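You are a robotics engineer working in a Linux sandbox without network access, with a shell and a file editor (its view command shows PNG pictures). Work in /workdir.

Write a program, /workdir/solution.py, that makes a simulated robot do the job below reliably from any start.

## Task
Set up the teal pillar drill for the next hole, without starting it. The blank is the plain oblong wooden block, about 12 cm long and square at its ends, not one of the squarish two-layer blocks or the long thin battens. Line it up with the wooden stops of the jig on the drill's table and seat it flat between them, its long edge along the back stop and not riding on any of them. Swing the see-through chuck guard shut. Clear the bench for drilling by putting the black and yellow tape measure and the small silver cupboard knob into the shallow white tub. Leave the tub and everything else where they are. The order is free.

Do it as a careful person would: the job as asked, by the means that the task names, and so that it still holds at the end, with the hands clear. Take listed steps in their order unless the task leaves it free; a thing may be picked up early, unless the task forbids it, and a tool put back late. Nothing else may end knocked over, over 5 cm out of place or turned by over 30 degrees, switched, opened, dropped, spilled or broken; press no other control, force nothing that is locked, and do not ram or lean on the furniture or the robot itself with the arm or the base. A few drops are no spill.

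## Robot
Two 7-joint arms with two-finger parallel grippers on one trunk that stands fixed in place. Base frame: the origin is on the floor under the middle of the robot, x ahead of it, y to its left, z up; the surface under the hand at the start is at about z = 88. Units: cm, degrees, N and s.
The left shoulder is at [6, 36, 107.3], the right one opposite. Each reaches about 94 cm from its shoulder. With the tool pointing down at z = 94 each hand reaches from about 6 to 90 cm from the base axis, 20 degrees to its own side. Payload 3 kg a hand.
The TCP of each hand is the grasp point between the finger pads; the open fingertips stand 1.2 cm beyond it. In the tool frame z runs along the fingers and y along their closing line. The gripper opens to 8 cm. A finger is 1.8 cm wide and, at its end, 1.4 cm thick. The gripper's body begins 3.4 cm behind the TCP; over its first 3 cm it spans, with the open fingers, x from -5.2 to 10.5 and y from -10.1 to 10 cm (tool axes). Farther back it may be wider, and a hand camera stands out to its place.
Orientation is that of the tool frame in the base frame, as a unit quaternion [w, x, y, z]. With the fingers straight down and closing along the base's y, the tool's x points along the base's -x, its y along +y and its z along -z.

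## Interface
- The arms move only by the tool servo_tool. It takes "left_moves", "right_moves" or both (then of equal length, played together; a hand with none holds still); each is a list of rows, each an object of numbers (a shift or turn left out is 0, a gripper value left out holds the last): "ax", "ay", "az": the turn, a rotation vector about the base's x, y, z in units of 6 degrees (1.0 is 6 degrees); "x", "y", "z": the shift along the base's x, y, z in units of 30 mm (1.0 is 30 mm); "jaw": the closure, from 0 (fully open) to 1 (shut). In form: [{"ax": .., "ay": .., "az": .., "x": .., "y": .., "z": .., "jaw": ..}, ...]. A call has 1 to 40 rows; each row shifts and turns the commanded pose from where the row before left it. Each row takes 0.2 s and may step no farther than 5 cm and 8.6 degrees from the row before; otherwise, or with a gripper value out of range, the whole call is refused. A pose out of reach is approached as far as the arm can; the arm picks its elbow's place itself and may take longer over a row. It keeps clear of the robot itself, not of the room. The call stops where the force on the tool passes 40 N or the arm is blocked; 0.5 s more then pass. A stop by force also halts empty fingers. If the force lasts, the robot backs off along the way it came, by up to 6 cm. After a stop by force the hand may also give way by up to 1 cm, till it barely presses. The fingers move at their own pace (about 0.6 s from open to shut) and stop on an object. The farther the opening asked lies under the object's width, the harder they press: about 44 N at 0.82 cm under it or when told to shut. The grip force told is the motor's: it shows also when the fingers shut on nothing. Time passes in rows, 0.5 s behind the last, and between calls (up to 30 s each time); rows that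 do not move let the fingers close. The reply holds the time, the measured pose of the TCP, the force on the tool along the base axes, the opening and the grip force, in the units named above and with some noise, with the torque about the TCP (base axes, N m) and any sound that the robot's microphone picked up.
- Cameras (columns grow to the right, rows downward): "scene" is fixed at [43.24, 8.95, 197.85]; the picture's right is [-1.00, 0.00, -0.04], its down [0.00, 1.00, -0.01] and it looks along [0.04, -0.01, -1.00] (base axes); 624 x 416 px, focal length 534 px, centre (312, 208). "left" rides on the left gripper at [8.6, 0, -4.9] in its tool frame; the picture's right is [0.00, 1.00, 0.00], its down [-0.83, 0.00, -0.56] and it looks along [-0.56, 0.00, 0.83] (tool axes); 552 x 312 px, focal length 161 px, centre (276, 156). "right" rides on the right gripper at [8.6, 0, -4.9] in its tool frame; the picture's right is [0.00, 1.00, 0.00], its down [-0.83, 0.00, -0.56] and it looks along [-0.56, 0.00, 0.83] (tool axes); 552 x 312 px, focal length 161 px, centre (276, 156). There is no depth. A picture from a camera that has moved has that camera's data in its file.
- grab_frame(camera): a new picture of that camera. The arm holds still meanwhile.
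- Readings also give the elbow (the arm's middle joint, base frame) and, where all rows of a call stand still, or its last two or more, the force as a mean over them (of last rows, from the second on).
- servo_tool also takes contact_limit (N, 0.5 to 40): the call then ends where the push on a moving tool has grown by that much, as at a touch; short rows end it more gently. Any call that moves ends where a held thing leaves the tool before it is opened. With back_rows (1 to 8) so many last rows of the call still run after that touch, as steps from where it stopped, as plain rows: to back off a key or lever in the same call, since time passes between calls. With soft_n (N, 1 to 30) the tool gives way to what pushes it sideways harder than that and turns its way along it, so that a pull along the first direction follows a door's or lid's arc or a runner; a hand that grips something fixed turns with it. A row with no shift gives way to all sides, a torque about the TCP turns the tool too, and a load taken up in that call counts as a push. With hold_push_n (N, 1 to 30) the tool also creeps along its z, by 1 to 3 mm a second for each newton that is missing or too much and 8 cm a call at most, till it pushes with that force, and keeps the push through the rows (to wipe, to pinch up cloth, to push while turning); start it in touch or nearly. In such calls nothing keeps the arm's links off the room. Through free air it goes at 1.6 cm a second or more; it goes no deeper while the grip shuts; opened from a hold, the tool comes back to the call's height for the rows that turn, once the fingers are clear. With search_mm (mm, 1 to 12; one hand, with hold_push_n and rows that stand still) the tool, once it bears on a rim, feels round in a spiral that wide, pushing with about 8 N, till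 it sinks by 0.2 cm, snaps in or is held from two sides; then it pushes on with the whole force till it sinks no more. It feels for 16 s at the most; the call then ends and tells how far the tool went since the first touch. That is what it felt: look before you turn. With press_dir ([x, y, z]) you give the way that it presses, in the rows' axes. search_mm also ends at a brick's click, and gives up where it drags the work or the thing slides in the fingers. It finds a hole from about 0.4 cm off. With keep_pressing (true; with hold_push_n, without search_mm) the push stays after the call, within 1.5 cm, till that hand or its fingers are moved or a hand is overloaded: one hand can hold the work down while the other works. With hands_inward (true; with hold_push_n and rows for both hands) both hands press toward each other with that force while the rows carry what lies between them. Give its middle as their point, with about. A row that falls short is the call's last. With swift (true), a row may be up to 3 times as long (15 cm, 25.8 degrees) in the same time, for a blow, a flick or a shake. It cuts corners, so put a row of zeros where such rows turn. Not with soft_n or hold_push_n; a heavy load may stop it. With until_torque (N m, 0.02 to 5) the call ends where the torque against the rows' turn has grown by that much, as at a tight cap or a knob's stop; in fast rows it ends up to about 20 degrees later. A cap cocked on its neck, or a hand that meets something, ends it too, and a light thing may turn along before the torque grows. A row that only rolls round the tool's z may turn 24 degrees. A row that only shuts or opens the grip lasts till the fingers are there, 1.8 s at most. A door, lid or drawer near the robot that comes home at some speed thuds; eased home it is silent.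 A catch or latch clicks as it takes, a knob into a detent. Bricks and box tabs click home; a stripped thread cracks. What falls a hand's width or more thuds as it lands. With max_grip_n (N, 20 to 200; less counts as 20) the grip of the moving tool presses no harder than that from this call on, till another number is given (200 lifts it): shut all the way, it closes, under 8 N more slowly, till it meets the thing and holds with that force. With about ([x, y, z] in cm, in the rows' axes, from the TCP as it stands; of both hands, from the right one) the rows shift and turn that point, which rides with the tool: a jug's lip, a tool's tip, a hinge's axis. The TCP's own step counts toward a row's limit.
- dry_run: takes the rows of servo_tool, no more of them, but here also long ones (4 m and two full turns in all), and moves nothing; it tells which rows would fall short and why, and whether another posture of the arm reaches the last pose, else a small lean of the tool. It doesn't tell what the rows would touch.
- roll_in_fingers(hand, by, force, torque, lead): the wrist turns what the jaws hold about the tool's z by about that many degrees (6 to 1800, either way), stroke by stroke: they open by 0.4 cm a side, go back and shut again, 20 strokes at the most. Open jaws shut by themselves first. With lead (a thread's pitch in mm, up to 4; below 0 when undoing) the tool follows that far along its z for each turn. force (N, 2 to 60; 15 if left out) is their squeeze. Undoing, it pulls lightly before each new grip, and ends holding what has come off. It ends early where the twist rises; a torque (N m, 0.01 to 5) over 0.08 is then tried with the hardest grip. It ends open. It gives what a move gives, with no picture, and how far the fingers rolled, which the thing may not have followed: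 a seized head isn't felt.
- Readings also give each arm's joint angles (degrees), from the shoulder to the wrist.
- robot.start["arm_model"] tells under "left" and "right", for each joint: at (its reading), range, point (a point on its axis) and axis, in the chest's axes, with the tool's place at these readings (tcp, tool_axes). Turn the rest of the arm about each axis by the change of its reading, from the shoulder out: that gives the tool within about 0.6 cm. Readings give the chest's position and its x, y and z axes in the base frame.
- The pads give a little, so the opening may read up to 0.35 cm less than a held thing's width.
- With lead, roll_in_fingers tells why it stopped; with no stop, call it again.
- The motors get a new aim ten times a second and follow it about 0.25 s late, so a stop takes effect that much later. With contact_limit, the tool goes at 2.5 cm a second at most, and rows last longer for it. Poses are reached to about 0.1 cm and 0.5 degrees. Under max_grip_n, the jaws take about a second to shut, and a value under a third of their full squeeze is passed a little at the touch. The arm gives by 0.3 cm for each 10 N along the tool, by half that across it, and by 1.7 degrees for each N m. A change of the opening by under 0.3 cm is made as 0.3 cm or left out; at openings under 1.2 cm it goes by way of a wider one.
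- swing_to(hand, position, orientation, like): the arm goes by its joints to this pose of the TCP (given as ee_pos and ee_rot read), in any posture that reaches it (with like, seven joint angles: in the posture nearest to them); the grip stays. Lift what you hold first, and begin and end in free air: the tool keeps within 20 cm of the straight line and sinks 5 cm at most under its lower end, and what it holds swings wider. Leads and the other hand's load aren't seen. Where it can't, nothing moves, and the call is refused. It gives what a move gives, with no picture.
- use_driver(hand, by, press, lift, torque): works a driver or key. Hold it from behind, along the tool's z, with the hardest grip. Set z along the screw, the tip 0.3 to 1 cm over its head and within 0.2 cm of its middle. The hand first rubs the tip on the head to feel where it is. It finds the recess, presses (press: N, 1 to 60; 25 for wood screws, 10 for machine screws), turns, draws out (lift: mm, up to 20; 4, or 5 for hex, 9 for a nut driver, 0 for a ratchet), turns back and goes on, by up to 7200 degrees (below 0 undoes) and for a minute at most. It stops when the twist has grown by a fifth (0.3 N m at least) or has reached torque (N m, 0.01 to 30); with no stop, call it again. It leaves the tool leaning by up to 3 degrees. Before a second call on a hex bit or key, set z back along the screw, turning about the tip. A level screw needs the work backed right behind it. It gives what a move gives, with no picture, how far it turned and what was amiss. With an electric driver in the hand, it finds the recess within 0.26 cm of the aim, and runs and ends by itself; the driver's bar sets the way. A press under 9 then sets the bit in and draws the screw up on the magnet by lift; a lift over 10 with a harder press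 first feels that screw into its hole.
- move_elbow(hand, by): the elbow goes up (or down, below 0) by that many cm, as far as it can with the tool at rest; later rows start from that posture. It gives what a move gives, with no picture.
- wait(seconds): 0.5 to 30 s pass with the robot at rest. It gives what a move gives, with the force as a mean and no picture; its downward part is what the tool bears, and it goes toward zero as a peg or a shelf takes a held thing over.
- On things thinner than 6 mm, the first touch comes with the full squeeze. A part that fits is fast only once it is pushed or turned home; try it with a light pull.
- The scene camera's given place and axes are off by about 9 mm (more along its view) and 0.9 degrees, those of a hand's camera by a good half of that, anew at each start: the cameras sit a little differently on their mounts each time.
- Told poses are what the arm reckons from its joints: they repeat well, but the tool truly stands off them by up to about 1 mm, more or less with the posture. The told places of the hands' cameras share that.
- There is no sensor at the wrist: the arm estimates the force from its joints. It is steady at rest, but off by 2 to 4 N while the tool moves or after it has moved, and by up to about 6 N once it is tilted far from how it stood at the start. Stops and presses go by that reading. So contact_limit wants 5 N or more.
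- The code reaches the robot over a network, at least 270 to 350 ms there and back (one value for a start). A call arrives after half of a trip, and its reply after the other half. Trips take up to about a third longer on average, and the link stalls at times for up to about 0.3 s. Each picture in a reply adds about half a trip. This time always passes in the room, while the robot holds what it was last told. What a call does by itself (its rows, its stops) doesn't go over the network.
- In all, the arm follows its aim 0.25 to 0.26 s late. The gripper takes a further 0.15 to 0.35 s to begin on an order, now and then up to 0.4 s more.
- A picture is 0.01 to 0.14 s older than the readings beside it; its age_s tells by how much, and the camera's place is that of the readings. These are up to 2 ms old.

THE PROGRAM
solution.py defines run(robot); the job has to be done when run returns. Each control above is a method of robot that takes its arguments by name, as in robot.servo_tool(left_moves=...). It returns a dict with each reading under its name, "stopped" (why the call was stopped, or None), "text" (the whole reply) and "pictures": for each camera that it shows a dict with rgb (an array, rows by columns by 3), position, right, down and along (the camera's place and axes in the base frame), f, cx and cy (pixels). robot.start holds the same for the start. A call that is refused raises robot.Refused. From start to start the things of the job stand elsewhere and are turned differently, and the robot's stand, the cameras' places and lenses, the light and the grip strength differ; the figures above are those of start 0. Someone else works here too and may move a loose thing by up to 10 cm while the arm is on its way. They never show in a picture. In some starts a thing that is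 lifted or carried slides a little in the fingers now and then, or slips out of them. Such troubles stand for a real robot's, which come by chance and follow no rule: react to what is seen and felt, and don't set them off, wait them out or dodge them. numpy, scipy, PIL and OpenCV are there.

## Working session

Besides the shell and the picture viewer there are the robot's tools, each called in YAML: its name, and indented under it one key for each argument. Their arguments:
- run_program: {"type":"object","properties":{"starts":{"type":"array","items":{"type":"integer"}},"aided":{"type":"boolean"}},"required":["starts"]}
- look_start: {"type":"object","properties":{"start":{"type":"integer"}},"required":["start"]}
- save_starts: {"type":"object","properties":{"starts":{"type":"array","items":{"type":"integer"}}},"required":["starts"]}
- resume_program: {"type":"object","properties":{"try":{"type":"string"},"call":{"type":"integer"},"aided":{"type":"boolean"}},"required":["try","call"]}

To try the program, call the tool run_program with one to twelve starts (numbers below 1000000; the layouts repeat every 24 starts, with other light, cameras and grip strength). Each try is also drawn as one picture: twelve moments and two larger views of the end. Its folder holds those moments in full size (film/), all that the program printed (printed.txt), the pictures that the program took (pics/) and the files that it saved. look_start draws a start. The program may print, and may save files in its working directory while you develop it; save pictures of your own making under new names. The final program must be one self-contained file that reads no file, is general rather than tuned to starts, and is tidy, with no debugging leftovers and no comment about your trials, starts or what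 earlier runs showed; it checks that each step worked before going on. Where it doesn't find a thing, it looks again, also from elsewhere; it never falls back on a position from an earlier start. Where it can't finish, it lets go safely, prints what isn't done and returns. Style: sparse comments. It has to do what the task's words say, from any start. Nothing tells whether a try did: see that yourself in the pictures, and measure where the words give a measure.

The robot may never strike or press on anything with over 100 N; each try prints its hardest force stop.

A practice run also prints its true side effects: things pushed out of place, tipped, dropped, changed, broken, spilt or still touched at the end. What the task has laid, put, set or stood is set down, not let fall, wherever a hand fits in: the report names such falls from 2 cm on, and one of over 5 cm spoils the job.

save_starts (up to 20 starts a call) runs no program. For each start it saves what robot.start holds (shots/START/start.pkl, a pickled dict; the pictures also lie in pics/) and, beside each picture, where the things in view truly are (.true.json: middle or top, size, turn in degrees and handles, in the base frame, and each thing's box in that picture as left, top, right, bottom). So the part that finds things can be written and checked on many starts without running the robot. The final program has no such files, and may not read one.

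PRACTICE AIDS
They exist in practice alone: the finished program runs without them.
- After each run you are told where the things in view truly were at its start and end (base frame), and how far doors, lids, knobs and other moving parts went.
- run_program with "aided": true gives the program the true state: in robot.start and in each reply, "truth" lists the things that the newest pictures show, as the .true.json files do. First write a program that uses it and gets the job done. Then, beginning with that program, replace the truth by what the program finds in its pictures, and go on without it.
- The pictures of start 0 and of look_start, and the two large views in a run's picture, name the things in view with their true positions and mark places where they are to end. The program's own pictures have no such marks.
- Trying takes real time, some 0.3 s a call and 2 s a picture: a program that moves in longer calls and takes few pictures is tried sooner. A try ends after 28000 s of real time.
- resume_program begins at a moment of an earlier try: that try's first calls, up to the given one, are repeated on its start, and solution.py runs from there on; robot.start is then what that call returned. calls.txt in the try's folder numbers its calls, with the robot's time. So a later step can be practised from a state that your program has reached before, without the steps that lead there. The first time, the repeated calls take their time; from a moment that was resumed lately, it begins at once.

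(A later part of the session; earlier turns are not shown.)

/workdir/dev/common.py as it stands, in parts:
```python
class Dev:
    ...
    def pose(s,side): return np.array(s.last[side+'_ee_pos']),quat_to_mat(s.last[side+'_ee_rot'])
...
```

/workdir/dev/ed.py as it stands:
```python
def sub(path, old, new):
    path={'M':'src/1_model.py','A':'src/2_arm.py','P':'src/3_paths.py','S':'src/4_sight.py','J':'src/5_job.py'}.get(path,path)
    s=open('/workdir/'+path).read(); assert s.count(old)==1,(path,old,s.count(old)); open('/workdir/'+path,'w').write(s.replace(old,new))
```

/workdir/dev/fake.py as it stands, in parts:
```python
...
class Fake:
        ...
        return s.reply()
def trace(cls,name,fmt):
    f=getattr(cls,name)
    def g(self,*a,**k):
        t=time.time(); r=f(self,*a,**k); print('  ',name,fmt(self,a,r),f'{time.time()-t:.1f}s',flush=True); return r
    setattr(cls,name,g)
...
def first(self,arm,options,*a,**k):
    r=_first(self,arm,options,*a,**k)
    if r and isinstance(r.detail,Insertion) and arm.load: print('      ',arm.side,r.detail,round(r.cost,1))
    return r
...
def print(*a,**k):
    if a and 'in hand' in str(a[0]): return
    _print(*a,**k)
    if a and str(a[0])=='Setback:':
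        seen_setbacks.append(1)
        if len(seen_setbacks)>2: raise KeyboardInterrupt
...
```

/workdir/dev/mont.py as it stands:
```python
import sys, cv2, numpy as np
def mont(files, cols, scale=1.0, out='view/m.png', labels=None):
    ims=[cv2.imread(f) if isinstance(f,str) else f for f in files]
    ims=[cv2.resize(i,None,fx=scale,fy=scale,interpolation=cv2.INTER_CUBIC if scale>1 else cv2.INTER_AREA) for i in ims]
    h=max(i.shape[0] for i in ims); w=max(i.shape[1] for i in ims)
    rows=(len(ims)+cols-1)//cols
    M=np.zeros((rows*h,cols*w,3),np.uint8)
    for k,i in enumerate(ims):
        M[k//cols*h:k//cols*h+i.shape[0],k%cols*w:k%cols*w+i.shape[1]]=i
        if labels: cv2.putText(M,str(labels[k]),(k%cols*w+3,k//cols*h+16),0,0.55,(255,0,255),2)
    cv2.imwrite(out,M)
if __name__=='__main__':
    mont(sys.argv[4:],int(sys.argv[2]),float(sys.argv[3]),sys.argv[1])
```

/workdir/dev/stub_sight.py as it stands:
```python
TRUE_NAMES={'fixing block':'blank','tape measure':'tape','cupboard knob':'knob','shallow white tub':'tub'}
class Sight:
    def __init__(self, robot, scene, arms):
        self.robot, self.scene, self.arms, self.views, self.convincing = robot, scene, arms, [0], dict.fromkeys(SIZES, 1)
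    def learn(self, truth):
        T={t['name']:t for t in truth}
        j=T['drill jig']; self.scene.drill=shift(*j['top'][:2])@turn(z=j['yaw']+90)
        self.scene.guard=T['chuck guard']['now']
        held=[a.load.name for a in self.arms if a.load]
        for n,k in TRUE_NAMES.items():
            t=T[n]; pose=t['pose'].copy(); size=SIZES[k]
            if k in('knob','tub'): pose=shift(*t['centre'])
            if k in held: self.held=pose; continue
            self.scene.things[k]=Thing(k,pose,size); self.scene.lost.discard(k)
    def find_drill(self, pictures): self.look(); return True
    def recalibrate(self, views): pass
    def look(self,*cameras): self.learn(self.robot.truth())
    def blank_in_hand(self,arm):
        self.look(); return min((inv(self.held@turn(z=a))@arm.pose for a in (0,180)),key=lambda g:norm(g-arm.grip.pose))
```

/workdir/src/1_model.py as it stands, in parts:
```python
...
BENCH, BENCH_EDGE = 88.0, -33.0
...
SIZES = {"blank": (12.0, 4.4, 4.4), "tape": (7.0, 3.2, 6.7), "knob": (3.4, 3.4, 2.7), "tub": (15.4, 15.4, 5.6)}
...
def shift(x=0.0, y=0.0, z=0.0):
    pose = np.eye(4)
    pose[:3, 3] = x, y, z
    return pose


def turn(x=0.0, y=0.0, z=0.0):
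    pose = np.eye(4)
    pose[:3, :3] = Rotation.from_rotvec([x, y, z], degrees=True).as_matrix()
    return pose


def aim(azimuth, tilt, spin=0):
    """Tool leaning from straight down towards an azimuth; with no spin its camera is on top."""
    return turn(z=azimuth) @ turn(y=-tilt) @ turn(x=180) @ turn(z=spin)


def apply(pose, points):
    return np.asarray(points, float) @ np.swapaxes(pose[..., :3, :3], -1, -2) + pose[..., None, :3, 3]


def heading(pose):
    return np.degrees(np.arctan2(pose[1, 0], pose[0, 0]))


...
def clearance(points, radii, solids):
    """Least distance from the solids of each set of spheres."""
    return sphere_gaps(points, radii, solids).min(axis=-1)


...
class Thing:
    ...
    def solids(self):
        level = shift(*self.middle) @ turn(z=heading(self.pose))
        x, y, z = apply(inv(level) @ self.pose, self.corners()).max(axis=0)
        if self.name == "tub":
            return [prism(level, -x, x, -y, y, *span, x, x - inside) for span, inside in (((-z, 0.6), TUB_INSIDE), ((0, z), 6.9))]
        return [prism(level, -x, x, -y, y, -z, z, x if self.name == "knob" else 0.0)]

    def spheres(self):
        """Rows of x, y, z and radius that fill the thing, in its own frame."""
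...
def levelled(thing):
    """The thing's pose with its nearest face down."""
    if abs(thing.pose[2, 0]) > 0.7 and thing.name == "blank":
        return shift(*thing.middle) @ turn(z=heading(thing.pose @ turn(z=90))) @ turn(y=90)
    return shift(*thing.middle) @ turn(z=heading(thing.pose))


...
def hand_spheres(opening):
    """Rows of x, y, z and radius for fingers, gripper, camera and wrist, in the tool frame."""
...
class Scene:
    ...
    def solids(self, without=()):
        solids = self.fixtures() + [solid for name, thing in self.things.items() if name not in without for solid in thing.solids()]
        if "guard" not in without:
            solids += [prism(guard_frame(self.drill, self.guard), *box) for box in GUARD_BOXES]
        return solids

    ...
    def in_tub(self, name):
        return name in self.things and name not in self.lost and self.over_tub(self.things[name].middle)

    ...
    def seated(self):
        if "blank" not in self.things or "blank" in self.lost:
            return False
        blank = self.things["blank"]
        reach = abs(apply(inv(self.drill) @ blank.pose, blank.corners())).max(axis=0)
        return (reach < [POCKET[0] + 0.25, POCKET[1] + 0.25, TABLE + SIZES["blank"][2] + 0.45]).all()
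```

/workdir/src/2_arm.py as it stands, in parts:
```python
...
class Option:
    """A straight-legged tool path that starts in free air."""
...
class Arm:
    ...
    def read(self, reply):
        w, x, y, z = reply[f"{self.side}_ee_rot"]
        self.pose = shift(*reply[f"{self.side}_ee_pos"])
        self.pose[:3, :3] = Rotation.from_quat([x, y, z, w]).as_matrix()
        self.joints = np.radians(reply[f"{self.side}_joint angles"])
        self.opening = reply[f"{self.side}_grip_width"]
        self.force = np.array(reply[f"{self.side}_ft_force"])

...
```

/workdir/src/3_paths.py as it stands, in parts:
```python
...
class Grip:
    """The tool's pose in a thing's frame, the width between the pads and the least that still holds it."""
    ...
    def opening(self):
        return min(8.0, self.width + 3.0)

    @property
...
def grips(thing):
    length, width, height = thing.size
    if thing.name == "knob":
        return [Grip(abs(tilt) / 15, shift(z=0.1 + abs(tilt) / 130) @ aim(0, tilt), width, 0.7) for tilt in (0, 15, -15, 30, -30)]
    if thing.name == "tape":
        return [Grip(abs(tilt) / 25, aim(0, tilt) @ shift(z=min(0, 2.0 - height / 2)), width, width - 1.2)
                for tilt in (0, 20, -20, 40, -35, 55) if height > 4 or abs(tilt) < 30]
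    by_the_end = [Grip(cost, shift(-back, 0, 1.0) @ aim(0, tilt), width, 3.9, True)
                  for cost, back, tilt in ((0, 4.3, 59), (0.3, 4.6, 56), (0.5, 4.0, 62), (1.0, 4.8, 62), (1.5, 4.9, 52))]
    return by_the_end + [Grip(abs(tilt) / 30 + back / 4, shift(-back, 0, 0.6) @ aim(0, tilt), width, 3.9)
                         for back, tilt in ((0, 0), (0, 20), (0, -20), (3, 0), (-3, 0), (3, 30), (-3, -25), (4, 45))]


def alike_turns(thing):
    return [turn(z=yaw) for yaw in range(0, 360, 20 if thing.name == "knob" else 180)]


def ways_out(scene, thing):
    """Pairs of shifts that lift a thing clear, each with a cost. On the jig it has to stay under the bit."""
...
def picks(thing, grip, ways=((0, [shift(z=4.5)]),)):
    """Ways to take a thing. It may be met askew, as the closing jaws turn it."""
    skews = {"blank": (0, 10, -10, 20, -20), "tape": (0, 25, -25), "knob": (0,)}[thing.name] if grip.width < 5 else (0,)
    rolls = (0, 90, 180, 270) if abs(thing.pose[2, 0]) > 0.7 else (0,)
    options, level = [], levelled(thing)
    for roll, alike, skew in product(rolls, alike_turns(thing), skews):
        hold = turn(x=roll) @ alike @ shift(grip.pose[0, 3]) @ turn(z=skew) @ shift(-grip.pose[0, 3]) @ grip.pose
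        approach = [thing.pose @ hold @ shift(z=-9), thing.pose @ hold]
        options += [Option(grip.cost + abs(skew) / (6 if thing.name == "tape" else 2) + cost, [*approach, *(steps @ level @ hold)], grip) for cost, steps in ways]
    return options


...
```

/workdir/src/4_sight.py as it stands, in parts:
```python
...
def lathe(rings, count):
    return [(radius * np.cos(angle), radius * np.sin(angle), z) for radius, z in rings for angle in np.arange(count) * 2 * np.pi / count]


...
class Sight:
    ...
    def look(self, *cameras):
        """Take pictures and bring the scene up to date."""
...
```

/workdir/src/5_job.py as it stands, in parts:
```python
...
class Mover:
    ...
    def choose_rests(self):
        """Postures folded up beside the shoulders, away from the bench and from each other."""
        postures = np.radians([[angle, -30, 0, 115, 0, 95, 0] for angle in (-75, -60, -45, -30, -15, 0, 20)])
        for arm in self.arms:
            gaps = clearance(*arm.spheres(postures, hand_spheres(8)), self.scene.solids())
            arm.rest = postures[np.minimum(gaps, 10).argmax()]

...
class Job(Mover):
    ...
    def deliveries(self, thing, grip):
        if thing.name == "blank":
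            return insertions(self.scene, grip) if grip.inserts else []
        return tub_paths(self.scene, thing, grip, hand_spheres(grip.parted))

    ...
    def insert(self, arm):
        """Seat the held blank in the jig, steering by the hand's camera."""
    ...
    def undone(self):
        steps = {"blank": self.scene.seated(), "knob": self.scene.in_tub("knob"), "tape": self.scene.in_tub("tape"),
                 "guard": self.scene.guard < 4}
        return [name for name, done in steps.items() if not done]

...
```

```bash
cd /workdir && grep -v "swing \|^search" runs/013_start15/trace.txt | cut -c1-200 | head -40; grep -n -B12 -A4 "slipped" runs/013_start2/trace.txt runs/013_start15/trace.txt | grep -v "search\|nudge" | cut -c1-170 | sed 's/runs.013_start//'
```

```text
  [0] begin srl fit 0.90,0.88,0.95 D[-0.24  0.57 -0.08] 5.5s
survey
park right
park left
  [1] look s fit 0.90 D[-0.24  0.57 -0.08] |blank a0.67 w0.9*[  0.7 -24.7  90.2] e1.0 |tape a0.60 w0.7*[-22.8 -13.4  91.4] e0.9 |knob a0.65 w0.7*[-28.9  -5.5  89.4] e1.0 |tub a0.81 w0.9*[-16.9 -49.3  
inspect
  [2] look rs fit 0.99,0.89 D[ 0.17  0.02 -0.18] |blank a0.52 w1.0 e0.2 |tape a0.61 w0.8 e0.2 |tub a0.77 w0.9 e0.2 g90 3.7s
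inspect
park right
  [3] look ls fit 0.99,0.88 D[ 0.04 -0.05 -0.07] |blank a0.63 w1.7 e0.2 |tape a0.80 w0.7 e0.1 |knob a0.65 w0.8 e0.1 |tub a0.87 w0.9 e0.1 g90 1.5s
nudge
plan blank
pick right blank
park left
   27 servo r [-65.21 -92.35 129.65] w 7.38/0 F [1. 1. 1.] lim None rows 3  
  [4] look rs fit 0.51,0.93 D[ 0.04 -0.07 -0.02] |blank a0.76 w0.9 e0.1 |knob a0.65 w0.7 e0.2 |tub a0.73 w1.0 e0.3 g90 1.3s
   33 servo r [ -1.79 -23.45  99.33] w 7.38/0 F [ 2.  2. -2.] lim 14 rows 1  
   34 servo r [ -0.33 -24.11  95.03] w 7.38/0 F [ 1.  2. -2.] lim 14 rows 4  
  [5] look r fit 0.28 D[ 0.04 -0.07 -0.02] |blank a0.85 w0.7*[  9.4 -21.2  90.2] e0.1 g90 0.8s
   36 servo r [ -1.81 -23.65  99.16] w 7.38/0 F [ 1.  1. -2.] lim 14 rows 3  
Setback: the blank is not where it was
  [6] look rs fit 0.51,0.94 D[ 0.04 -0.07 -0.02] |blank a0.74 w0.9 e0.1 |knob a0.64 w0.7 e0.2 |tub a0.73 w1.0 e0.3 g90 1.4s
nudge
plan blank
Setback: no way was found to move the blank
  [7] look rs fit 0.43,0.94 D[ 0.04 -0.07 -0.02] |blank a0.75 w0.9 e0.1 |knob a0.64 w0.7 e0.2 |tub a0.73 w1.0 e0.3 g90 1.3s
plan knob
pick right knob
   41 servo r [ -1.84 -23.54  99.18] w 6.40/0 F [ 2.  0. -2.] lim None rows 3  
  [8] look rs fit 0.99,0.89 D[ 0.02 -0.07 -0.03] |blank a0.71 w1.4 e0.1 |tape a0.85 w0.6 e0.1 |knob a0.75 w0.8 e0.1 |tub a0.80 w1.0 e0.3 g90 1.3s
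   47 servo r [-28.94  -5.62  98.48] w 6.40/0 F [0. 2. 0.] lim 14 rows 1  
   48 servo r [-29.03  -5.7   94.  ] w 6.40/0 F [ 0. -0.  1.] lim 14 rows 4  
  [9] look r fit 0.98 D[ 0.02 -0.07 -0.03] |tape a0.81 w0.4 e0.2 |knob a0.59 w0.8 e0.1 g90 0.6s
   50 servo r [-29.01  -5.67  93.95] w 6.40/0 F [-0.  2. -0.] lim 14 rows 1  
   51 servo r [-28.93  -5.58  89.43] w 6.40/0 F [ 0.  1. -2.] lim 14 rows 4  
   52 servo r [-28.93  -5.57  89.44] w 3.18/26 F [ 0.  1. -2.] lim None rows 3  
   53 servo r [-28.98  -5.69  93.89] w 3.18/26 F [ 1.  0. -2.] lim None rows 6  
put right
  [10] look rs fit 0.33,0.88 D[ 0.02 -0.07 -0.03] |blank a0.75 w1.5 e0.1 |tape a0.60 w0.7 e0.1 |tub a0.68 w0.6 e0.1 g90 1.2s
   61 servo r [-20.25 -49.4   93.65] w 3.18/26 F [ 1.  2. -1.] lim 7 rows 6  
2/trace.txt-46-plan blank
2/trace.txt-47-pick left blank
2/trace.txt-48-   31 servo l [-24.03 -18.03  97.83] w 7.39/0 F [-1.  0. -0.] lim None rows 3  
2/trace.txt-49-   32 swing l [-22.65 -24.24  96.28] w 7.39/0 F [0. 0. 0.] dq 2  
2/trace.txt-50-   33 swing l [-21.86 -29.93  95.82] w 7.39/0 F [ 2. -2. -3.] dq 1  
2/trace.txt-51-  [7] look ls fit 0.73,0.86 D[-0.08  0.15  0.22] |blank a0.77 w0.9 e0.2 |tape a0.81 w0.9 e0.1 |knob a0.61 w0.9 e0.1 |tub a0.89 w0.4 e0.1 g90 
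2/trace.txt-52-   36 servo l [-21.84 -29.79  95.83] w 7.39/0 F [ 2. -1. -2.] lim 14 rows 1  
2/trace.txt-53-   37 servo l [-22.57 -26.06  93.52] w 7.39/0 F [ 2. -1. -2.] lim 14 rows 3  
2/trace.txt-54-  [8] look l fit 0.75 D[-0.08  0.15  0.22] |blank a0.78 w0.9 e0.2 |tape a0.82 w0.9 e0.2 |knob a0.51 w0.4 e0.1 g90 0.9s
2/trace.txt-55-   39 servo l [-22.44 -25.95  93.52] w 7.39/0 F [ 1. -1. -2.] lim 14 rows 1  
2/trace.txt-56-   40 servo l [-23.28 -22.24  91.25] w 7.39/0 F [ 0. -2. -1.] lim 14 rows 3  
2/trace.txt-57-   41 servo l [-23.3  -22.19  91.29] w 4.40/40 F [ 1. -1.  0.] lim None rows 3  
2/trace.txt:58:Setback: the blank slipped out of the fingers
2/trace.txt-59-  [9] look ls fit 0.80,0.86 D[-0.03  0.12  0.18] |blank a0.50 w0.5 e0.2 |tape a0.79 w0.9 e0.1 |knob a0.66 w1.1 e0.2 |tub a0.84 w0.3 e0.1 g90 
2/trace.txt-62-plan blank
2/trace.txt-63-pick left blank
2/trace.txt-64-   45 servo l [-23.2  -22.2   95.61] w 7.42/0 F [ 1. -1. -3.] lim None rows 3  
2/trace.txt-65-   46 swing l [-21.37 -30.41  95.84] w 7.42/0 F [ 0. -0. -1.] dq 0  
2/trace.txt-66-  [10] look ls fit 0.97,0.86 D[-0.03  0.14  0.17] |blank a0.75 w0.9 e0.2 |tape a0.82 w0.9 e0.3 |knob a0.59 w0.9 e0.1 |tub a0.90 w0.3 e0.1 g90
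2/trace.txt-67-   49 servo l [-21.76 -30.43  95.81] w 7.42/0 F [ 1. -0. -1.] lim 14 rows 1  
2/trace.txt-68-   50 servo l [-22.46 -26.75  93.57] w 7.42/0 F [ 2. -2. -2.] lim 14 rows 3  
2/trace.txt-69-  [11] look l fit 0.92 D[-0.03  0.15  0.16] |blank a0.78 w0.9 e0.2 |tape a0.81 w0.9 e0.2 |knob a0.50 w0.3 e0.2 g90 1.0s
2/trace.txt-70-   52 servo l [-22.46 -26.86  93.54] w 7.42/0 F [ 1. -1. -2.] lim 14 rows 1  
2/trace.txt-71-   53 servo l [-23.2  -22.96  91.18] w 7.42/0 F [ 1. -2. -2.] lim 14 rows 4  
2/trace.txt-72-   54 servo l [-23.2  -22.98  91.2 ] w 4.40/40 F [ 1. -1. -2.] lim None rows 3  
2/trace.txt:73:Setback: the blank slipped out of the fingers
2/trace.txt-74-  [12] look ls fit 0.91,0.86 D[-0.03  0.16  0.15] |blank a0.46 w0.5 e0.1 |tape a0.81 w0.9 e0.2 |knob a0.61 w1.1 e0.2 |tub a0.92 w0.3 e0.1 g90
2/trace.txt-77-plan blank
2/trace.txt-78-pick left blank
2/trace.txt-79-   58 servo l [-23.19 -23.05  95.65] w 7.34/0 F [ 0. -1. -3.] lim None rows 3  
2/trace.txt-80-   59 swing l [-21.71 -31.02  95.82] w 7.34/0 F [-0.  0. -1.] dq 0  
2/trace.txt-81-  [13] look ls fit 0.98,0.85 D[-0.04  0.17  0.15] |blank a0.76 w0.9 e0.2 |tape a0.81 w0.9 e0.5 |knob a0.59 w0.9 e0.1 |tub a0.90 w0.4 e0.1 g90
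2/trace.txt-82-   62 servo l [-21.8  -30.92  95.88] w 7.34/0 F [ 1. -1. -1.] lim 14 rows 1  
2/trace.txt-83-   63 servo l [-22.51 -27.08  93.51] w 7.34/0 F [ 1. -1. -1.] lim 14 rows 4  
2/trace.txt-84-  [14] look l fit 0.99 D[-0.04  0.17  0.15] |blank a0.78 w0.9 e0.2 |tape a0.78 w0.7 e0.4 |knob a0.35 w0.3 e0.2 g90 1.0s
2/trace.txt-85-   65 servo l [-22.63 -27.18  93.52] w 7.34/0 F [ 1. -1. -2.] lim 14 rows 1  
2/trace.txt-86-   66 servo l [-23.27 -23.24  91.19] w 7.34/0 F [ 1. -2. -2.] lim 14 rows 4  
2/trace.txt-87-   67 servo l [-23.31 -23.25  91.18] w 4.40/40 F [ 0. -1. -2.] lim None rows 3  
2/trace.txt-88-   68 servo l [-23.29 -23.3   95.66] w 4.40/40 F [ 0. -1. -4.] lim None rows 6  
2/trace.txt-89-insert left
2/trace.txt:90:Setback: the blank slipped out of the fingers
2/trace.txt-91-  [15] look ls fit 0.80,0.88 D[-0.04  0.17  0.14] |blank LOST |tape a0.77 w0.5 e0.1 |knob a0.62 w1.2*[-24.2   0.7  89.4] e0.1 |tub a0.74 w0.5
2/trace.txt-94-plan knob
--
15/trace.txt-88-plan tape
15/trace.txt-89-pick right tape
15/trace.txt-90-   66 servo r [-20.29 -49.42  97.7 ] w 6.19/0 F [ 1.  1. -0.] lim None rows 3  
15/trace.txt-91-   67 swing r [-22.75 -13.53 101.7 ] w 6.19/0 F [ 1.  3. -1.] dq 1  
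15/trace.txt-92-  [12] look rs fit 0.76,0.90 D[ 0.02 -0.05 -0.07] |blank a0.72 w1.2 e0.2 |tape a0.74 w0.8 e0.4 |knob a0.57 w0.7 e0.3 |tub a0.82 w0.9 e0.1 g9
15/trace.txt-93-   70 servo r [-23.   -13.83 101.69] w 6.19/0 F [ 1.  1. -1.] lim 14 rows 1  
15/trace.txt-94-   71 servo r [-23.   -14.02  97.19] w 6.19/0 F [0. 2. 0.] lim 14 rows 3  
15/trace.txt-95-  [13] look r fit 1.00 D[ 0.02 -0.03 -0.08] |tape a0.66 w0.8 e0.3 g90 0.6s
15/trace.txt-96-   73 servo r [-23.05 -13.75  97.19] w 6.19/0 F [ 1.  1. -0.] lim 14 rows 1  
15/trace.txt-97-   74 servo r [-23.05 -13.84  92.74] w 6.19/0 F [1. 0. 0.] lim 14 rows 3  
15/trace.txt-98-   75 servo r [-23.06 -13.83  92.74] w 3.18/25 F [ 0. -0.  1.] lim None rows 3  
15/trace.txt:99:Setback: the tape slipped out of the fingers
15/trace.txt-100-  [14] look rs fit 1.00,0.89 D[ 0.02 -0.01 -0.09] |blank a0.68 w1.0 e0.2 |tape a0.64 w0.7*[-23.2 -13.8  91.4] e0.2 |knob a0.56 w0.7 e0.3 |t
15/trace.txt-103-plan tape
```

```bash
cd /workdir
sed -n '89,200p' runs/013_start2/trace.txt | grep -v "swing \|^search" | cut -c1-210 | grep -v "servo" | head -50; sed -n '44,47p' runs/013_start2/calls.txt; grep -h -B3 -A2 "not where" runs/013_start19/trace.txt runs/013_start3/trace.txt | cut -c1-200
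```

```text
insert left
Setback: the blank slipped out of the fingers
  [15] look ls fit 0.80,0.88 D[-0.04  0.17  0.14] |blank LOST |tape a0.77 w0.5 e0.1 |knob a0.62 w1.2*[-24.2   0.7  89.4] e0.1 |tub a0.74 w0.5 e0.1 g90 4.1s
plan knob
pick left knob
  [16] look ls fit 0.92,0.86 D[-0.01  0.19  0.05] |blank a0.74 w1.0*[-13.5 -23.1  90.2] e0.2 |tape a0.65 w0.5 e0.3 |knob a0.69 w0.8 e0.3 |tub a0.66 w1.3 e0.0 g90 2.9s
  [17] look l fit 0.94 D[-0.01  0.16  0.04] |tape a0.60 w0.4 e0.2 |knob a0.76 w0.8 e0.5 g90 0.6s
put left
  [18] look ls fit 1.00,0.87 D[-0.01  0.17  0.04] |blank a0.77 w0.9 e0.1 |tape a0.69 w0.8 e0.1 |tub a0.76 w1.0 e0.2 g90 1.3s
release left
  [19] look l fit 0.88 D[-0.03  0.16  0.05] |blank a0.74 w0.8 e0.1 |knob a0.60 w0.8 e0.5 |tub a0.80 w0.4 e0.2 g90 0.6s
plan knob
pick left knob
  [20] look ls fit 1.00,0.87 D[-0.02  0.18  0.05] |blank a0.62 w0.9 e0.2 |tape a0.84 w0.9 e0.5 |knob a0.54 w0.8 e0.2 |tub a0.86 w0.7 e0.2 g90 3.0s
  [21] look l fit 0.84 D[-0.    0.18  0.04] |blank a0.72 w0.4 e0.2 |tape a0.87 w0.5 e0.3 |knob a0.44 w0.8 e0.2 |tub a0.88 w0.4 e0.1 g90 1.1s
put left
  [22] look ls fit 0.70,0.86 D[-0.    0.18  0.04] |blank a0.62 w0.8 e0.1 |tape a0.67 w0.8 e0.1 |tub a0.90 w0.6 e0.2 g90 1.2s
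release left
  [23] look l fit 0.61 D[-0.    0.18  0.04] |blank a0.61 w0.8 e0.2 |knob a0.65 w0.6 e0.1 |tub a0.90 w0.7 e0.1 g90 0.5s
plan tape
pick left tape
  [24] look ls fit 0.79,0.87 D[0.02 0.16 0.04] |blank a0.60 w0.9 e0.4 |tape a0.56 w0.9 e0.2 |knob a0.70 w0.7 e0.1 |tub a0.71 w1.2 e0.2 g90 1.5s
  [25] look l fit 1.00 D[0.03 0.14 0.04] |blank a0.62 w0.9 e0.4 |tape a0.57 w0.9 e0.3 g90 0.6s
put left
  [26] look ls fit 1.00,0.86 D[0.03 0.14 0.05] |knob a0.77 w0.8 e0.1 |tub a0.88 w0.5 e0.1 g90 1.3s
release left
  [27] look l fit 1.00 D[0.02 0.15 0.06] |tape a0.81 w0.8 e0.3 |knob a0.68 w0.8 e0.1 |tub a0.89 w0.8 e0.1 g90 0.6s
nudge
plan blank
pick left blank
  [28] look ls fit 1.00,0.89 D[0.02 0.14 0.07] |blank a0.76 w0.9 e0.1 |tape a0.60 w1.0 e0.1 |knob a0.42 w0.5 e0.1 |tub a0.63 w0.7 e0.1 g90 2.8s
  [29] look l fit 1.00 D[0.02 0.14 0.07] |blank a0.86 w0.9 e0.1 |tub a0.80 w0.4 e0.1 g90 0.6s
put left
  [30] look ls fit 0.78,0.87 D[0.02 0.14 0.07] |tape a0.67 w0.8 e0.1 |knob a0.79 w0.7 e0.1 |tub a0.84 w0.9 e0.2 g90 1.5s
44 110.7 s grab_frame
45 123.5 s servo_tool
46 125.3 s swing_to
47 125.6 s grab_frame
  110 swing r [-26.53   3.06  98.22] w 6.40/0 F [-1.  1. -0.] dq 1  
  [15] look rs fit 1.00,0.84 D[0.03 0.02 0.03] |tape a0.65 w0.9 e0.3 |knob LOST |tub a0.88 w0.9 e0.2 g90 3.1s
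  113 servo r [-26.46   3.    98.26] w 6.40/0 F [-2. -2. -0.] lim 14 rows 1  
Setback: the knob is not where it was
  [16] look rs fit 1.00,0.83 D[0.02 0.02 0.02] |tape a0.66 w0.9 e0.2 |knob LOST |tub a0.88 w0.9 e0.2 g90 3.1s
search knob
--
   34 servo r [-29.29 -22.4   95.22] w 7.39/0 F [-1.  1.  0.] lim 14 rows 4  
  [5] look r fit 0.90 D[ 0.03  0.09 -0.08] |blank a0.76 w0.7*[-24.1 -28.4  90.2] e0.1 |tape a0.49 w0.3 e0.3 |knob a0.58 w0.8 e0.4 g90 1.2s
   36 servo r [-29.42 -22.16  99.83] w 7.39/0 F [-1. -0.  1.] lim 14 rows 4  
Setback: the blank is not where it was
  [6] look rs fit 0.84,1.00 D[ 0.03  0.11 -0.08] |blank a0.71 w0.8 e0.2 |tape a0.57 w0.5 e0.2 |knob a0.67 w1.5*[-30.9   0.9  89.4] e0.1 |tub a0.78 w1.3 e0.1 g90 2.9s
search blank
```

```bash
cd /workdir && cat dev/lib.py; tail -12 dev/fake.py
```

```text
import glob,json,pickle,sys
sys.path.insert(0,'/workdir/dev')
for f in sorted(glob.glob('/workdir/src/[0-9]*.py')): exec(compile(open(f).read(),f,'exec'))
from mont import mont
def start_of(i): return pickle.load(open(f'/workdir/shots/{i}/start.pkl','rb'))
def truth_of(i):
    T={}
    for c in ('scene','left','right'):
        for t in json.load(open(f'/workdir/shots/{i}/pics/000_{c}.true.json'))['things']: T.setdefault(t['name'],t)
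    return T
def load_pic(path):
    j=json.load(open(path+'.json')); d={k:np.array(v) for k,v in j.items()}; d['rgb']=cv2.imread(path+'.png')[...,::-1].copy(); return d
NAMES={'fixing block':'blank','tape measure':'tape','cupboard knob':'knob','shallow white tub':'tub'}
def true_drill(T): j=T['drill jig']; return shift(*j['top'][:2])@turn(z=j['yaw']+90)
def load_run(folder):
    """list of looks with pictures attached"""
    import os
    looks=json.load(open(folder+'/looks.json')); files=sorted(f[:-4] for f in glob.glob(folder+'/pics/*.png') if not os.path.basename(f).startswith('000'))
    k=0
    for L in looks:
        L['files']={}
        for n,c in L['pics']:
            if L['kind']=='begin': L['files'][c]=f'{folder}/pics/000_{c}'
            else:
                assert files[k].endswith(c),(files[k],c); L['files'][c]=files[k]; k+=1
        L['T']={t['name']:t for t in L['truth']}
    return looks
def print(*a,**k):
    if a and 'in hand' in str(a[0]): return
    _print(*a,**k)
    if a and str(a[0])=='Setback:':
        seen_setbacks.append(1)
        if len(seen_setbacks)>2: raise KeyboardInterrupt
if __name__=='__main__':
    for i in map(int,sys.argv[1:]):
        print('== start',i); t=time.time(); f=Fake(i); seen_setbacks.clear()
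        try: run(f)
        except KeyboardInterrupt: print('GAVE UP')
        print('  calls',f.calls,f'{time.time()-t:.0f}s')
```

```bash
cd /workdir && cat > dev/moved.py <<'E'
"""which displaced things can't be taken: python dev/moved.py name layouts..."""
exec(open('/workdir/dev/fake.py').read().split("def trace(")[0])
name=sys.argv[1]; total=bad=0
for i in map(int,sys.argv[2:]):
    f=Fake(i); J=Job(f); J.sight.look(); J.choose_rests(); sc=J.scene; base=sc.things[name]; t=time.time(); out=[]
    for dist,ang in [(9.5,a) for a in range(0,360,30)]+[(6,a) for a in range(15,360,60)]:
        th=replace(base,pose=shift(dist*np.cos(np.radians(ang)),dist*np.sin(np.radians(ang)))@base.pose); sc.things[name]=th
        p=(inv(sc.drill)@th.pose); body=th.spheres() if name!='tub' else np.array([[*q,1.] for q in lathe([(6.7,0)],16)])
        pts=apply(th.pose,body[:,:3])
        if clearance(pts,body[:,3],sc.solids([name])[1:])<0.7 or (apply(inv(sc.drill),pts)[:,0]-body[:,3]).min()<BENCH_EDGE: continue
        total+=1
        if name=='tub':
            res=[]
            for n in ('knob','tape'):
                x=sc.things[n]; best=9
                for arm,grip in product(J.arms,grips(x)):
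                    g=J.first(arm,J.deliveries(x,grip),grip.parted,[n],origin=arm.rest,haul=.3)
                    if g: best=min(best,g.detail)
                    if best<1.6: break
                res.append(best)
            ok=max(res)<1.6
        else:
            res=''; ways=ways_out(sc,th)
            ok=any(J.first(arm,picks(th,grip,ways),grip.opening,[name],origin=arm.rest,haul=.3) for arm,grip in product(J.arms,grips(th)))
        if not ok: bad+=1; out.append(f"({p[0,3]:.0f},{p[1,3]:.0f},y{heading(p):.0f}|{dist},{ang}){res}")
    print(i,'at',(inv(sc.drill)@base.pose)[:2,3].round(),*out,f'{time.time()-t:.0f}s',flush=True)
print(name,'bad',bad,'of',total)
E
export OMP_NUM_THREADS=1; (timeout 560 python dev/moved.py blank $(seq 0 23) > /tmp/a.txt 2>&1 & (timeout 280 python dev/moved.py knob $(seq 0 23); timeout 280 python dev/moved.py tape $(seq 0 23)) > /tmp/b.txt 2>&1; wait); cat /tmp/a.txt /tmp/b.txt | grep -v "\] [0-9]*s$" | cut -c1-250
```

```text
8 at [  1. -23.] (11,-23,y121|9.5,0) (7,-21,y121|6,15) 3s
15 at [  1. -25.] (9,-20,y-26|9.5,30) (3,-19,y-26|6,75) (-3,-21,y-26|6,135) 3s
17 at [ -2. -30.] (7,-30,y-97|9.5,0) (6,-35,y-97|9.5,330) 3s
18 at [ -0. -20.] (9,-20,y171|9.5,0) (8,-25,y171|9.5,330) (6,-19,y171|6,15) 2s
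blank bad 10 of 239
1 at [-26.   6.] (-21,-3,y0|9.5,300) 2s
2 at [-24.   1.] (-18,8,y-45|9.5,90) 4s
7 at [-23.   4.] (-17,5,y0|6,15) 1s
8 at [-30.   7.] (-20,7,y0|9.5,0) 1s
9 at [-28.  -2.] (-19,-4,y45|9.5,300) 1s
10 at [-25.  -3.] (-17,-8,y0|9.5,330) (-21,-7,y0|6,315) 2s
13 at [-29. -12.] (-20,-12,y0|9.5,0) 1s
14 at [-29.   6.] (-22,-0,y-45|9.5,0) (-20,4,y-45|9.5,30) (-24,3,y-45|6,15) (-29,0,y-45|6,315) 3s
16 at [-30.   5.] (-21,5,y0|9.5,0) 1s
17 at [-23.   3.] (-17,5,y0|6,15) 2s
19 at [-24.   4.] (-20,-4,y0|9.5,300) 2s
20 at [-29.   2.] (-21,-3,y0|9.5,330) 2s
21 at [-28.  -3.] (-19,1,y0|9.5,30) (-22,-2,y0|6,15) 1s
22 at [-31.   6.] (-21,8,y45|9.5,330) 1s
23 at [-23.  -2.] (-18,-11,y0|9.5,300) 2s
knob bad 20 of 217
0 at [-22.  -3.] (-18,5,y-70|9.5,60) 2s
2 at [-20.  -6.] (-17,-15,y157|9.5,330) 2s
4 at [-22.  -2.] (-17,-6,y-113|6,315) 1s
11 at [-19. -12.] (-17,-3,y-95|9.5,30) 2s
14 at [-24.  -8.] (-21,2,y151|9.5,120) (-24,-2,y151|6,135) 2s
18 at [-22.  -7.] (-17,1,y-74|9.5,60) (-18,-11,y-74|6,315) 1s
20 at [-25. -10.] (-17,-5,y-95|9.5,30) 2s
22 at [-23.  -1.] (-21,8,y-68|9.5,30) (-17,-1,y-68|6,315) 1s
23 at [-17. -16.] (-7,-16,y-29|9.5,0) (-25,-21,y-29|9.5,210) 2s
tape bad 13 of 220
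```

```bash
cd /workdir && python - <<'E'
import sys; sys.path.insert(0,'dev')
from ed import sub
sub('P','''        return min(8.0, self.width + 3.0)
''','''        return min(8.0, 1.9 * self.width)
''')
sub('P','''        return [Grip(abs(tilt) / 15, shift(z=0.1 + abs(tilt) / 130) @ aim(0, tilt), width, 0.7) for tilt in (0, 15, -15, 30, -30)]
''','''        return [Grip((tilt / 20) ** 2, shift(z=0.1 + abs(tilt) / 130) @ aim(0, tilt), width, 0.7)
                for tilt in (0, 15, -15, 30, -25, 42, 50)]
''')
sub('P','''                for tilt in (0, 20, -20, 40, -35, 55) if height > 4 or abs(tilt) < 30]
''','''                for tilt in (0, 20, -20, 40, -35, 55, 68) if height > 4 or -30 < tilt < 50]
''')
sub('P','''    return by_the_end + [Grip(abs(tilt) / 30 + back / 4, shift(-back, 0, 0.6) @ aim(0, tilt), width, 3.9)
                         for back, tilt in ((0, 0), (0, 20), (0, -20), (3, 0), (-3, 0), (3, 30), (-3, -25), (4, 45))]
''','''    others = (0, 0), (0, 20), (0, -20), (3, 0), (-3, 0), (3, 30), (-3, -25), (4, 45), (3, 48), (-4, -38), (4.4, 70)
    return by_the_end + [Grip(abs(tilt) / 30 + abs(back) / 4, shift(-back, 0, 0.6 + abs(tilt) / 90) @ aim(0, tilt), width, 3.9)
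                         for back, tilt in others]
''')
sub('P','''    skews = {"blank": (0, 10, -10, 20, -20), "tape": (0, 25, -25), "knob": (0,)}[thing.name] if grip.width < 5 else (0,)
    rolls = (0, 90, 180, 270) if abs(thing.pose[2, 0]) > 0.7 else (0,)
    options, level = [], levelled(thing)
    for roll, alike, skew in product(rolls, alike_turns(thing), skews):
        hold = turn(x=roll) @ alike @ shift(grip.pose[0, 3]) @ turn(z=skew) @ shift(-grip.pose[0, 3]) @ grip.pose
        approach = [thing.pose @ hold @ shift(z=-9), thing.pose @ hold]
        options += [Option(grip.cost + abs(skew) / (6 if thing.name == "tape" else 2) + cost, [*approach, *(steps @ level @ hold)], grip) for cost, steps in ways]
    return options
''','''    hand, (length, width, _), x = hand_spheres(grip.opening), thing.size, grip.pose[0, 3]
    body, holds = replace(thing, pose=np.eye(4)).solids(), [(0, grip.pose)]
    for skew in (10, -10, 20, -20, 30, -30, 38, -38) if thing.name != "knob" else ():
        hold = shift(x) @ turn(z=skew) @ shift(-x) @ grip.pose
        on_sides = abs(x) + width / 2 * np.tan(np.radians(abs(skew))) < length / 2 - 0.25
        if on_sides and clearance(apply(hold, hand[:, :3]), hand[:, 3], body) > 0.05:
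            holds.append((abs(skew) / (6 if thing.name == "tape" else 2), hold))
    rolls = (0, 90, 180, 270) if abs(thing.pose[2, 0]) > 0.7 else (0,)
    options, level = [], levelled(thing)
    for roll, alike, (extra, hold) in product(rolls, alike_turns(thing), holds):
        hold = turn(x=roll) @ alike @ hold
        approach = [thing.pose @ hold @ shift(z=-9), thing.pose @ hold]
        options += [Option(grip.cost + extra + cost, [*approach, *(steps @ level @ hold)], grip) for cost, steps in ways]
    return options
''')
sub('J','''        steps = {"blank": self.scene.seated(), "knob": self.scene.in_tub("knob"), "tape": self.scene.in_tub("tape"),
                 "guard": self.scene.guard < 4}
''','''        steps = {"blank": self.scene.seated(), "guard": self.scene.guard < 4,
                 "knob": self.scene.in_tub("knob"), "tape": self.scene.in_tub("tape")}
''')
s=open('dev/moved.py').read()
s=s.replace("""        total+=1
""","""        total+=1; keep=dict(sc.things)
        if name!='blank':
            sc.guard=0; sc.things.pop('blank'); name!='tub' and sc.things.pop({'knob':'tape','tape':'knob'}[name])
""").replace("""        if not ok:""","""        sc.things=keep
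        if not ok:""")
open('dev/moved.py','w').write(s)
E
cat > /tmp/sk.py <<'E'
exec(open('/workdir/dev/lib.py').read())
for n,size in (('blank',SIZES['blank']),('tape',SIZES['tape']),('tape',(7.,6.7,3.2))):
    t=Thing(n,np.eye(4),size)
    for g in grips(t):
        h=hand_spheres(g.opening)
        print(n,g.pose[:3,3].round(1),round(np.degrees(np.arctan2(g.pose[0,2],-g.pose[2,2]))),'gap',clearance(apply(g.pose,h[:,:3]),h[:,3],t.solids()).round(2),sorted({round((o.cost-g.cost)*(6 if n=='tape' else 2)) for o in picks(t,g)}))
E
export OMP_NUM_THREADS=1; python /tmp/sk.py; (timeout 500 python dev/moved.py blank $(seq 0 23) > /tmp/a.txt 2>&1 & (timeout 250 python dev/moved.py knob $(seq 0 23); timeout 250 python dev/moved.py tape $(seq 0 23)) > /tmp/b.txt 2>&1; wait); cat /tmp/a.txt /tmp/b.txt | grep -v "\] [0-9]*s$" | cut -c1-250
```

```text
blank [-4.3  0.   1. ] 59 gap 1.38 [0, 10, 20, 30]
blank [-4.6  0.   1. ] 56 gap 1.62 [0, 10, 20]
blank [-4.  0.  1.] 62 gap 1.12 [0, 10, 20, 30, 38]
blank [-4.8  0.   1. ] 62 gap 1.7 [0, 10, 20]
blank [-4.9  0.   1. ] 52 gap 1.7 [0, 10, 20]
blank [0.  0.  0.6] 0 gap 1.7 [0, 10, 20, 30, 38]
blank [0.  0.  0.8] 20 gap 1.23 [0, 10, 20, 30, 38]
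blank [0.  0.  0.8] -20 gap 1.33 [0, 10, 20, 30, 38]
blank [-3.   0.   0.6] 0 gap 1.7 [0, 10, 20, 30, 38]
blank [3.  0.  0.6] 0 gap 1.7 [0, 10, 20, 30, 38]
blank [-3.   0.   0.9] 30 gap 0.94 [0, 10, 20, 30, 38]
blank [3.  0.  0.9] -25 gap 1.14 [0, 10, 20, 30, 38]
blank [-4.   0.   1.1] 45 gap 1.32 [0, 10, 20, 30, 38]
blank [-3.   0.   1.1] 48 gap 0.47 [0, 10, 20, 30, 38]
blank [4. 0. 1.] -38 gap 1.31 [0, 10, 20, 30, 38]
blank [-4.4  0.   1.4] 70 gap 1.67 [0, 10, 20, 30]
tape [0.  0.  1.4] 0 gap 1.34 [0, 10, 20, 30, 38]
tape [-0.5  0.   1.3] 20 gap 0.62 [0, 10, 20, 30, 38]
tape [0.5 0.  1.3] -20 gap 0.62 [0, 10, 20, 30, 38]
tape [-0.9  0.   1. ] 40 gap 0.05 [0]
tape [0.8 0.  1.1] -35 gap 0.14 [0, 10]
tape [-1.1  0.   0.8] 55 gap 0.13 [0, 10]
tape [-1.3  0.   0.5] 68 gap 0.36 [0, 10, 20]
tape [0. 0. 0.] 0 gap 0.55 [0, 10, 20]
tape [0. 0. 0.] 20 gap 0.55 [0, 10, 20]
tape [0. 0. 0.] -20 gap 0.55 [0, 10, 20]
tape [0. 0. 0.] 40 gap 0.02 [0]
8 at [  1. -23.] (11,-23,y121|9.5,0) 2s
15 at [  1. -25.] (9,-20,y-26|9.5,30) (3,-19,y-26|6,75) 3s
17 at [ -2. -30.] (7,-30,y-97|9.5,0) (6,-35,y-97|9.5,330) 3s
18 at [ -0. -20.] (9,-20,y171|9.5,0) (8,-25,y171|9.5,330) (6,-19,y171|6,15) 2s
blank bad 8 of 239
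knob bad 0 of 217
8 at [-24.   1.] (-19,2,y-91|6,15) 2s
11 at [-19. -12.] (-17,-3,y-95|9.5,30) 2s
18 at [-22.  -7.] (-17,1,y-74|9.5,60) 2s
20 at [-25. -10.] (-17,-5,y-95|9.5,30) 2s
22 at [-23.  -1.] (-21,8,y-68|9.5,30) (-17,-1,y-68|6,315) 2s
23 at [-17. -16.] (-7,-16,y-29|9.5,0) 2s
tape bad 7 of 220
```

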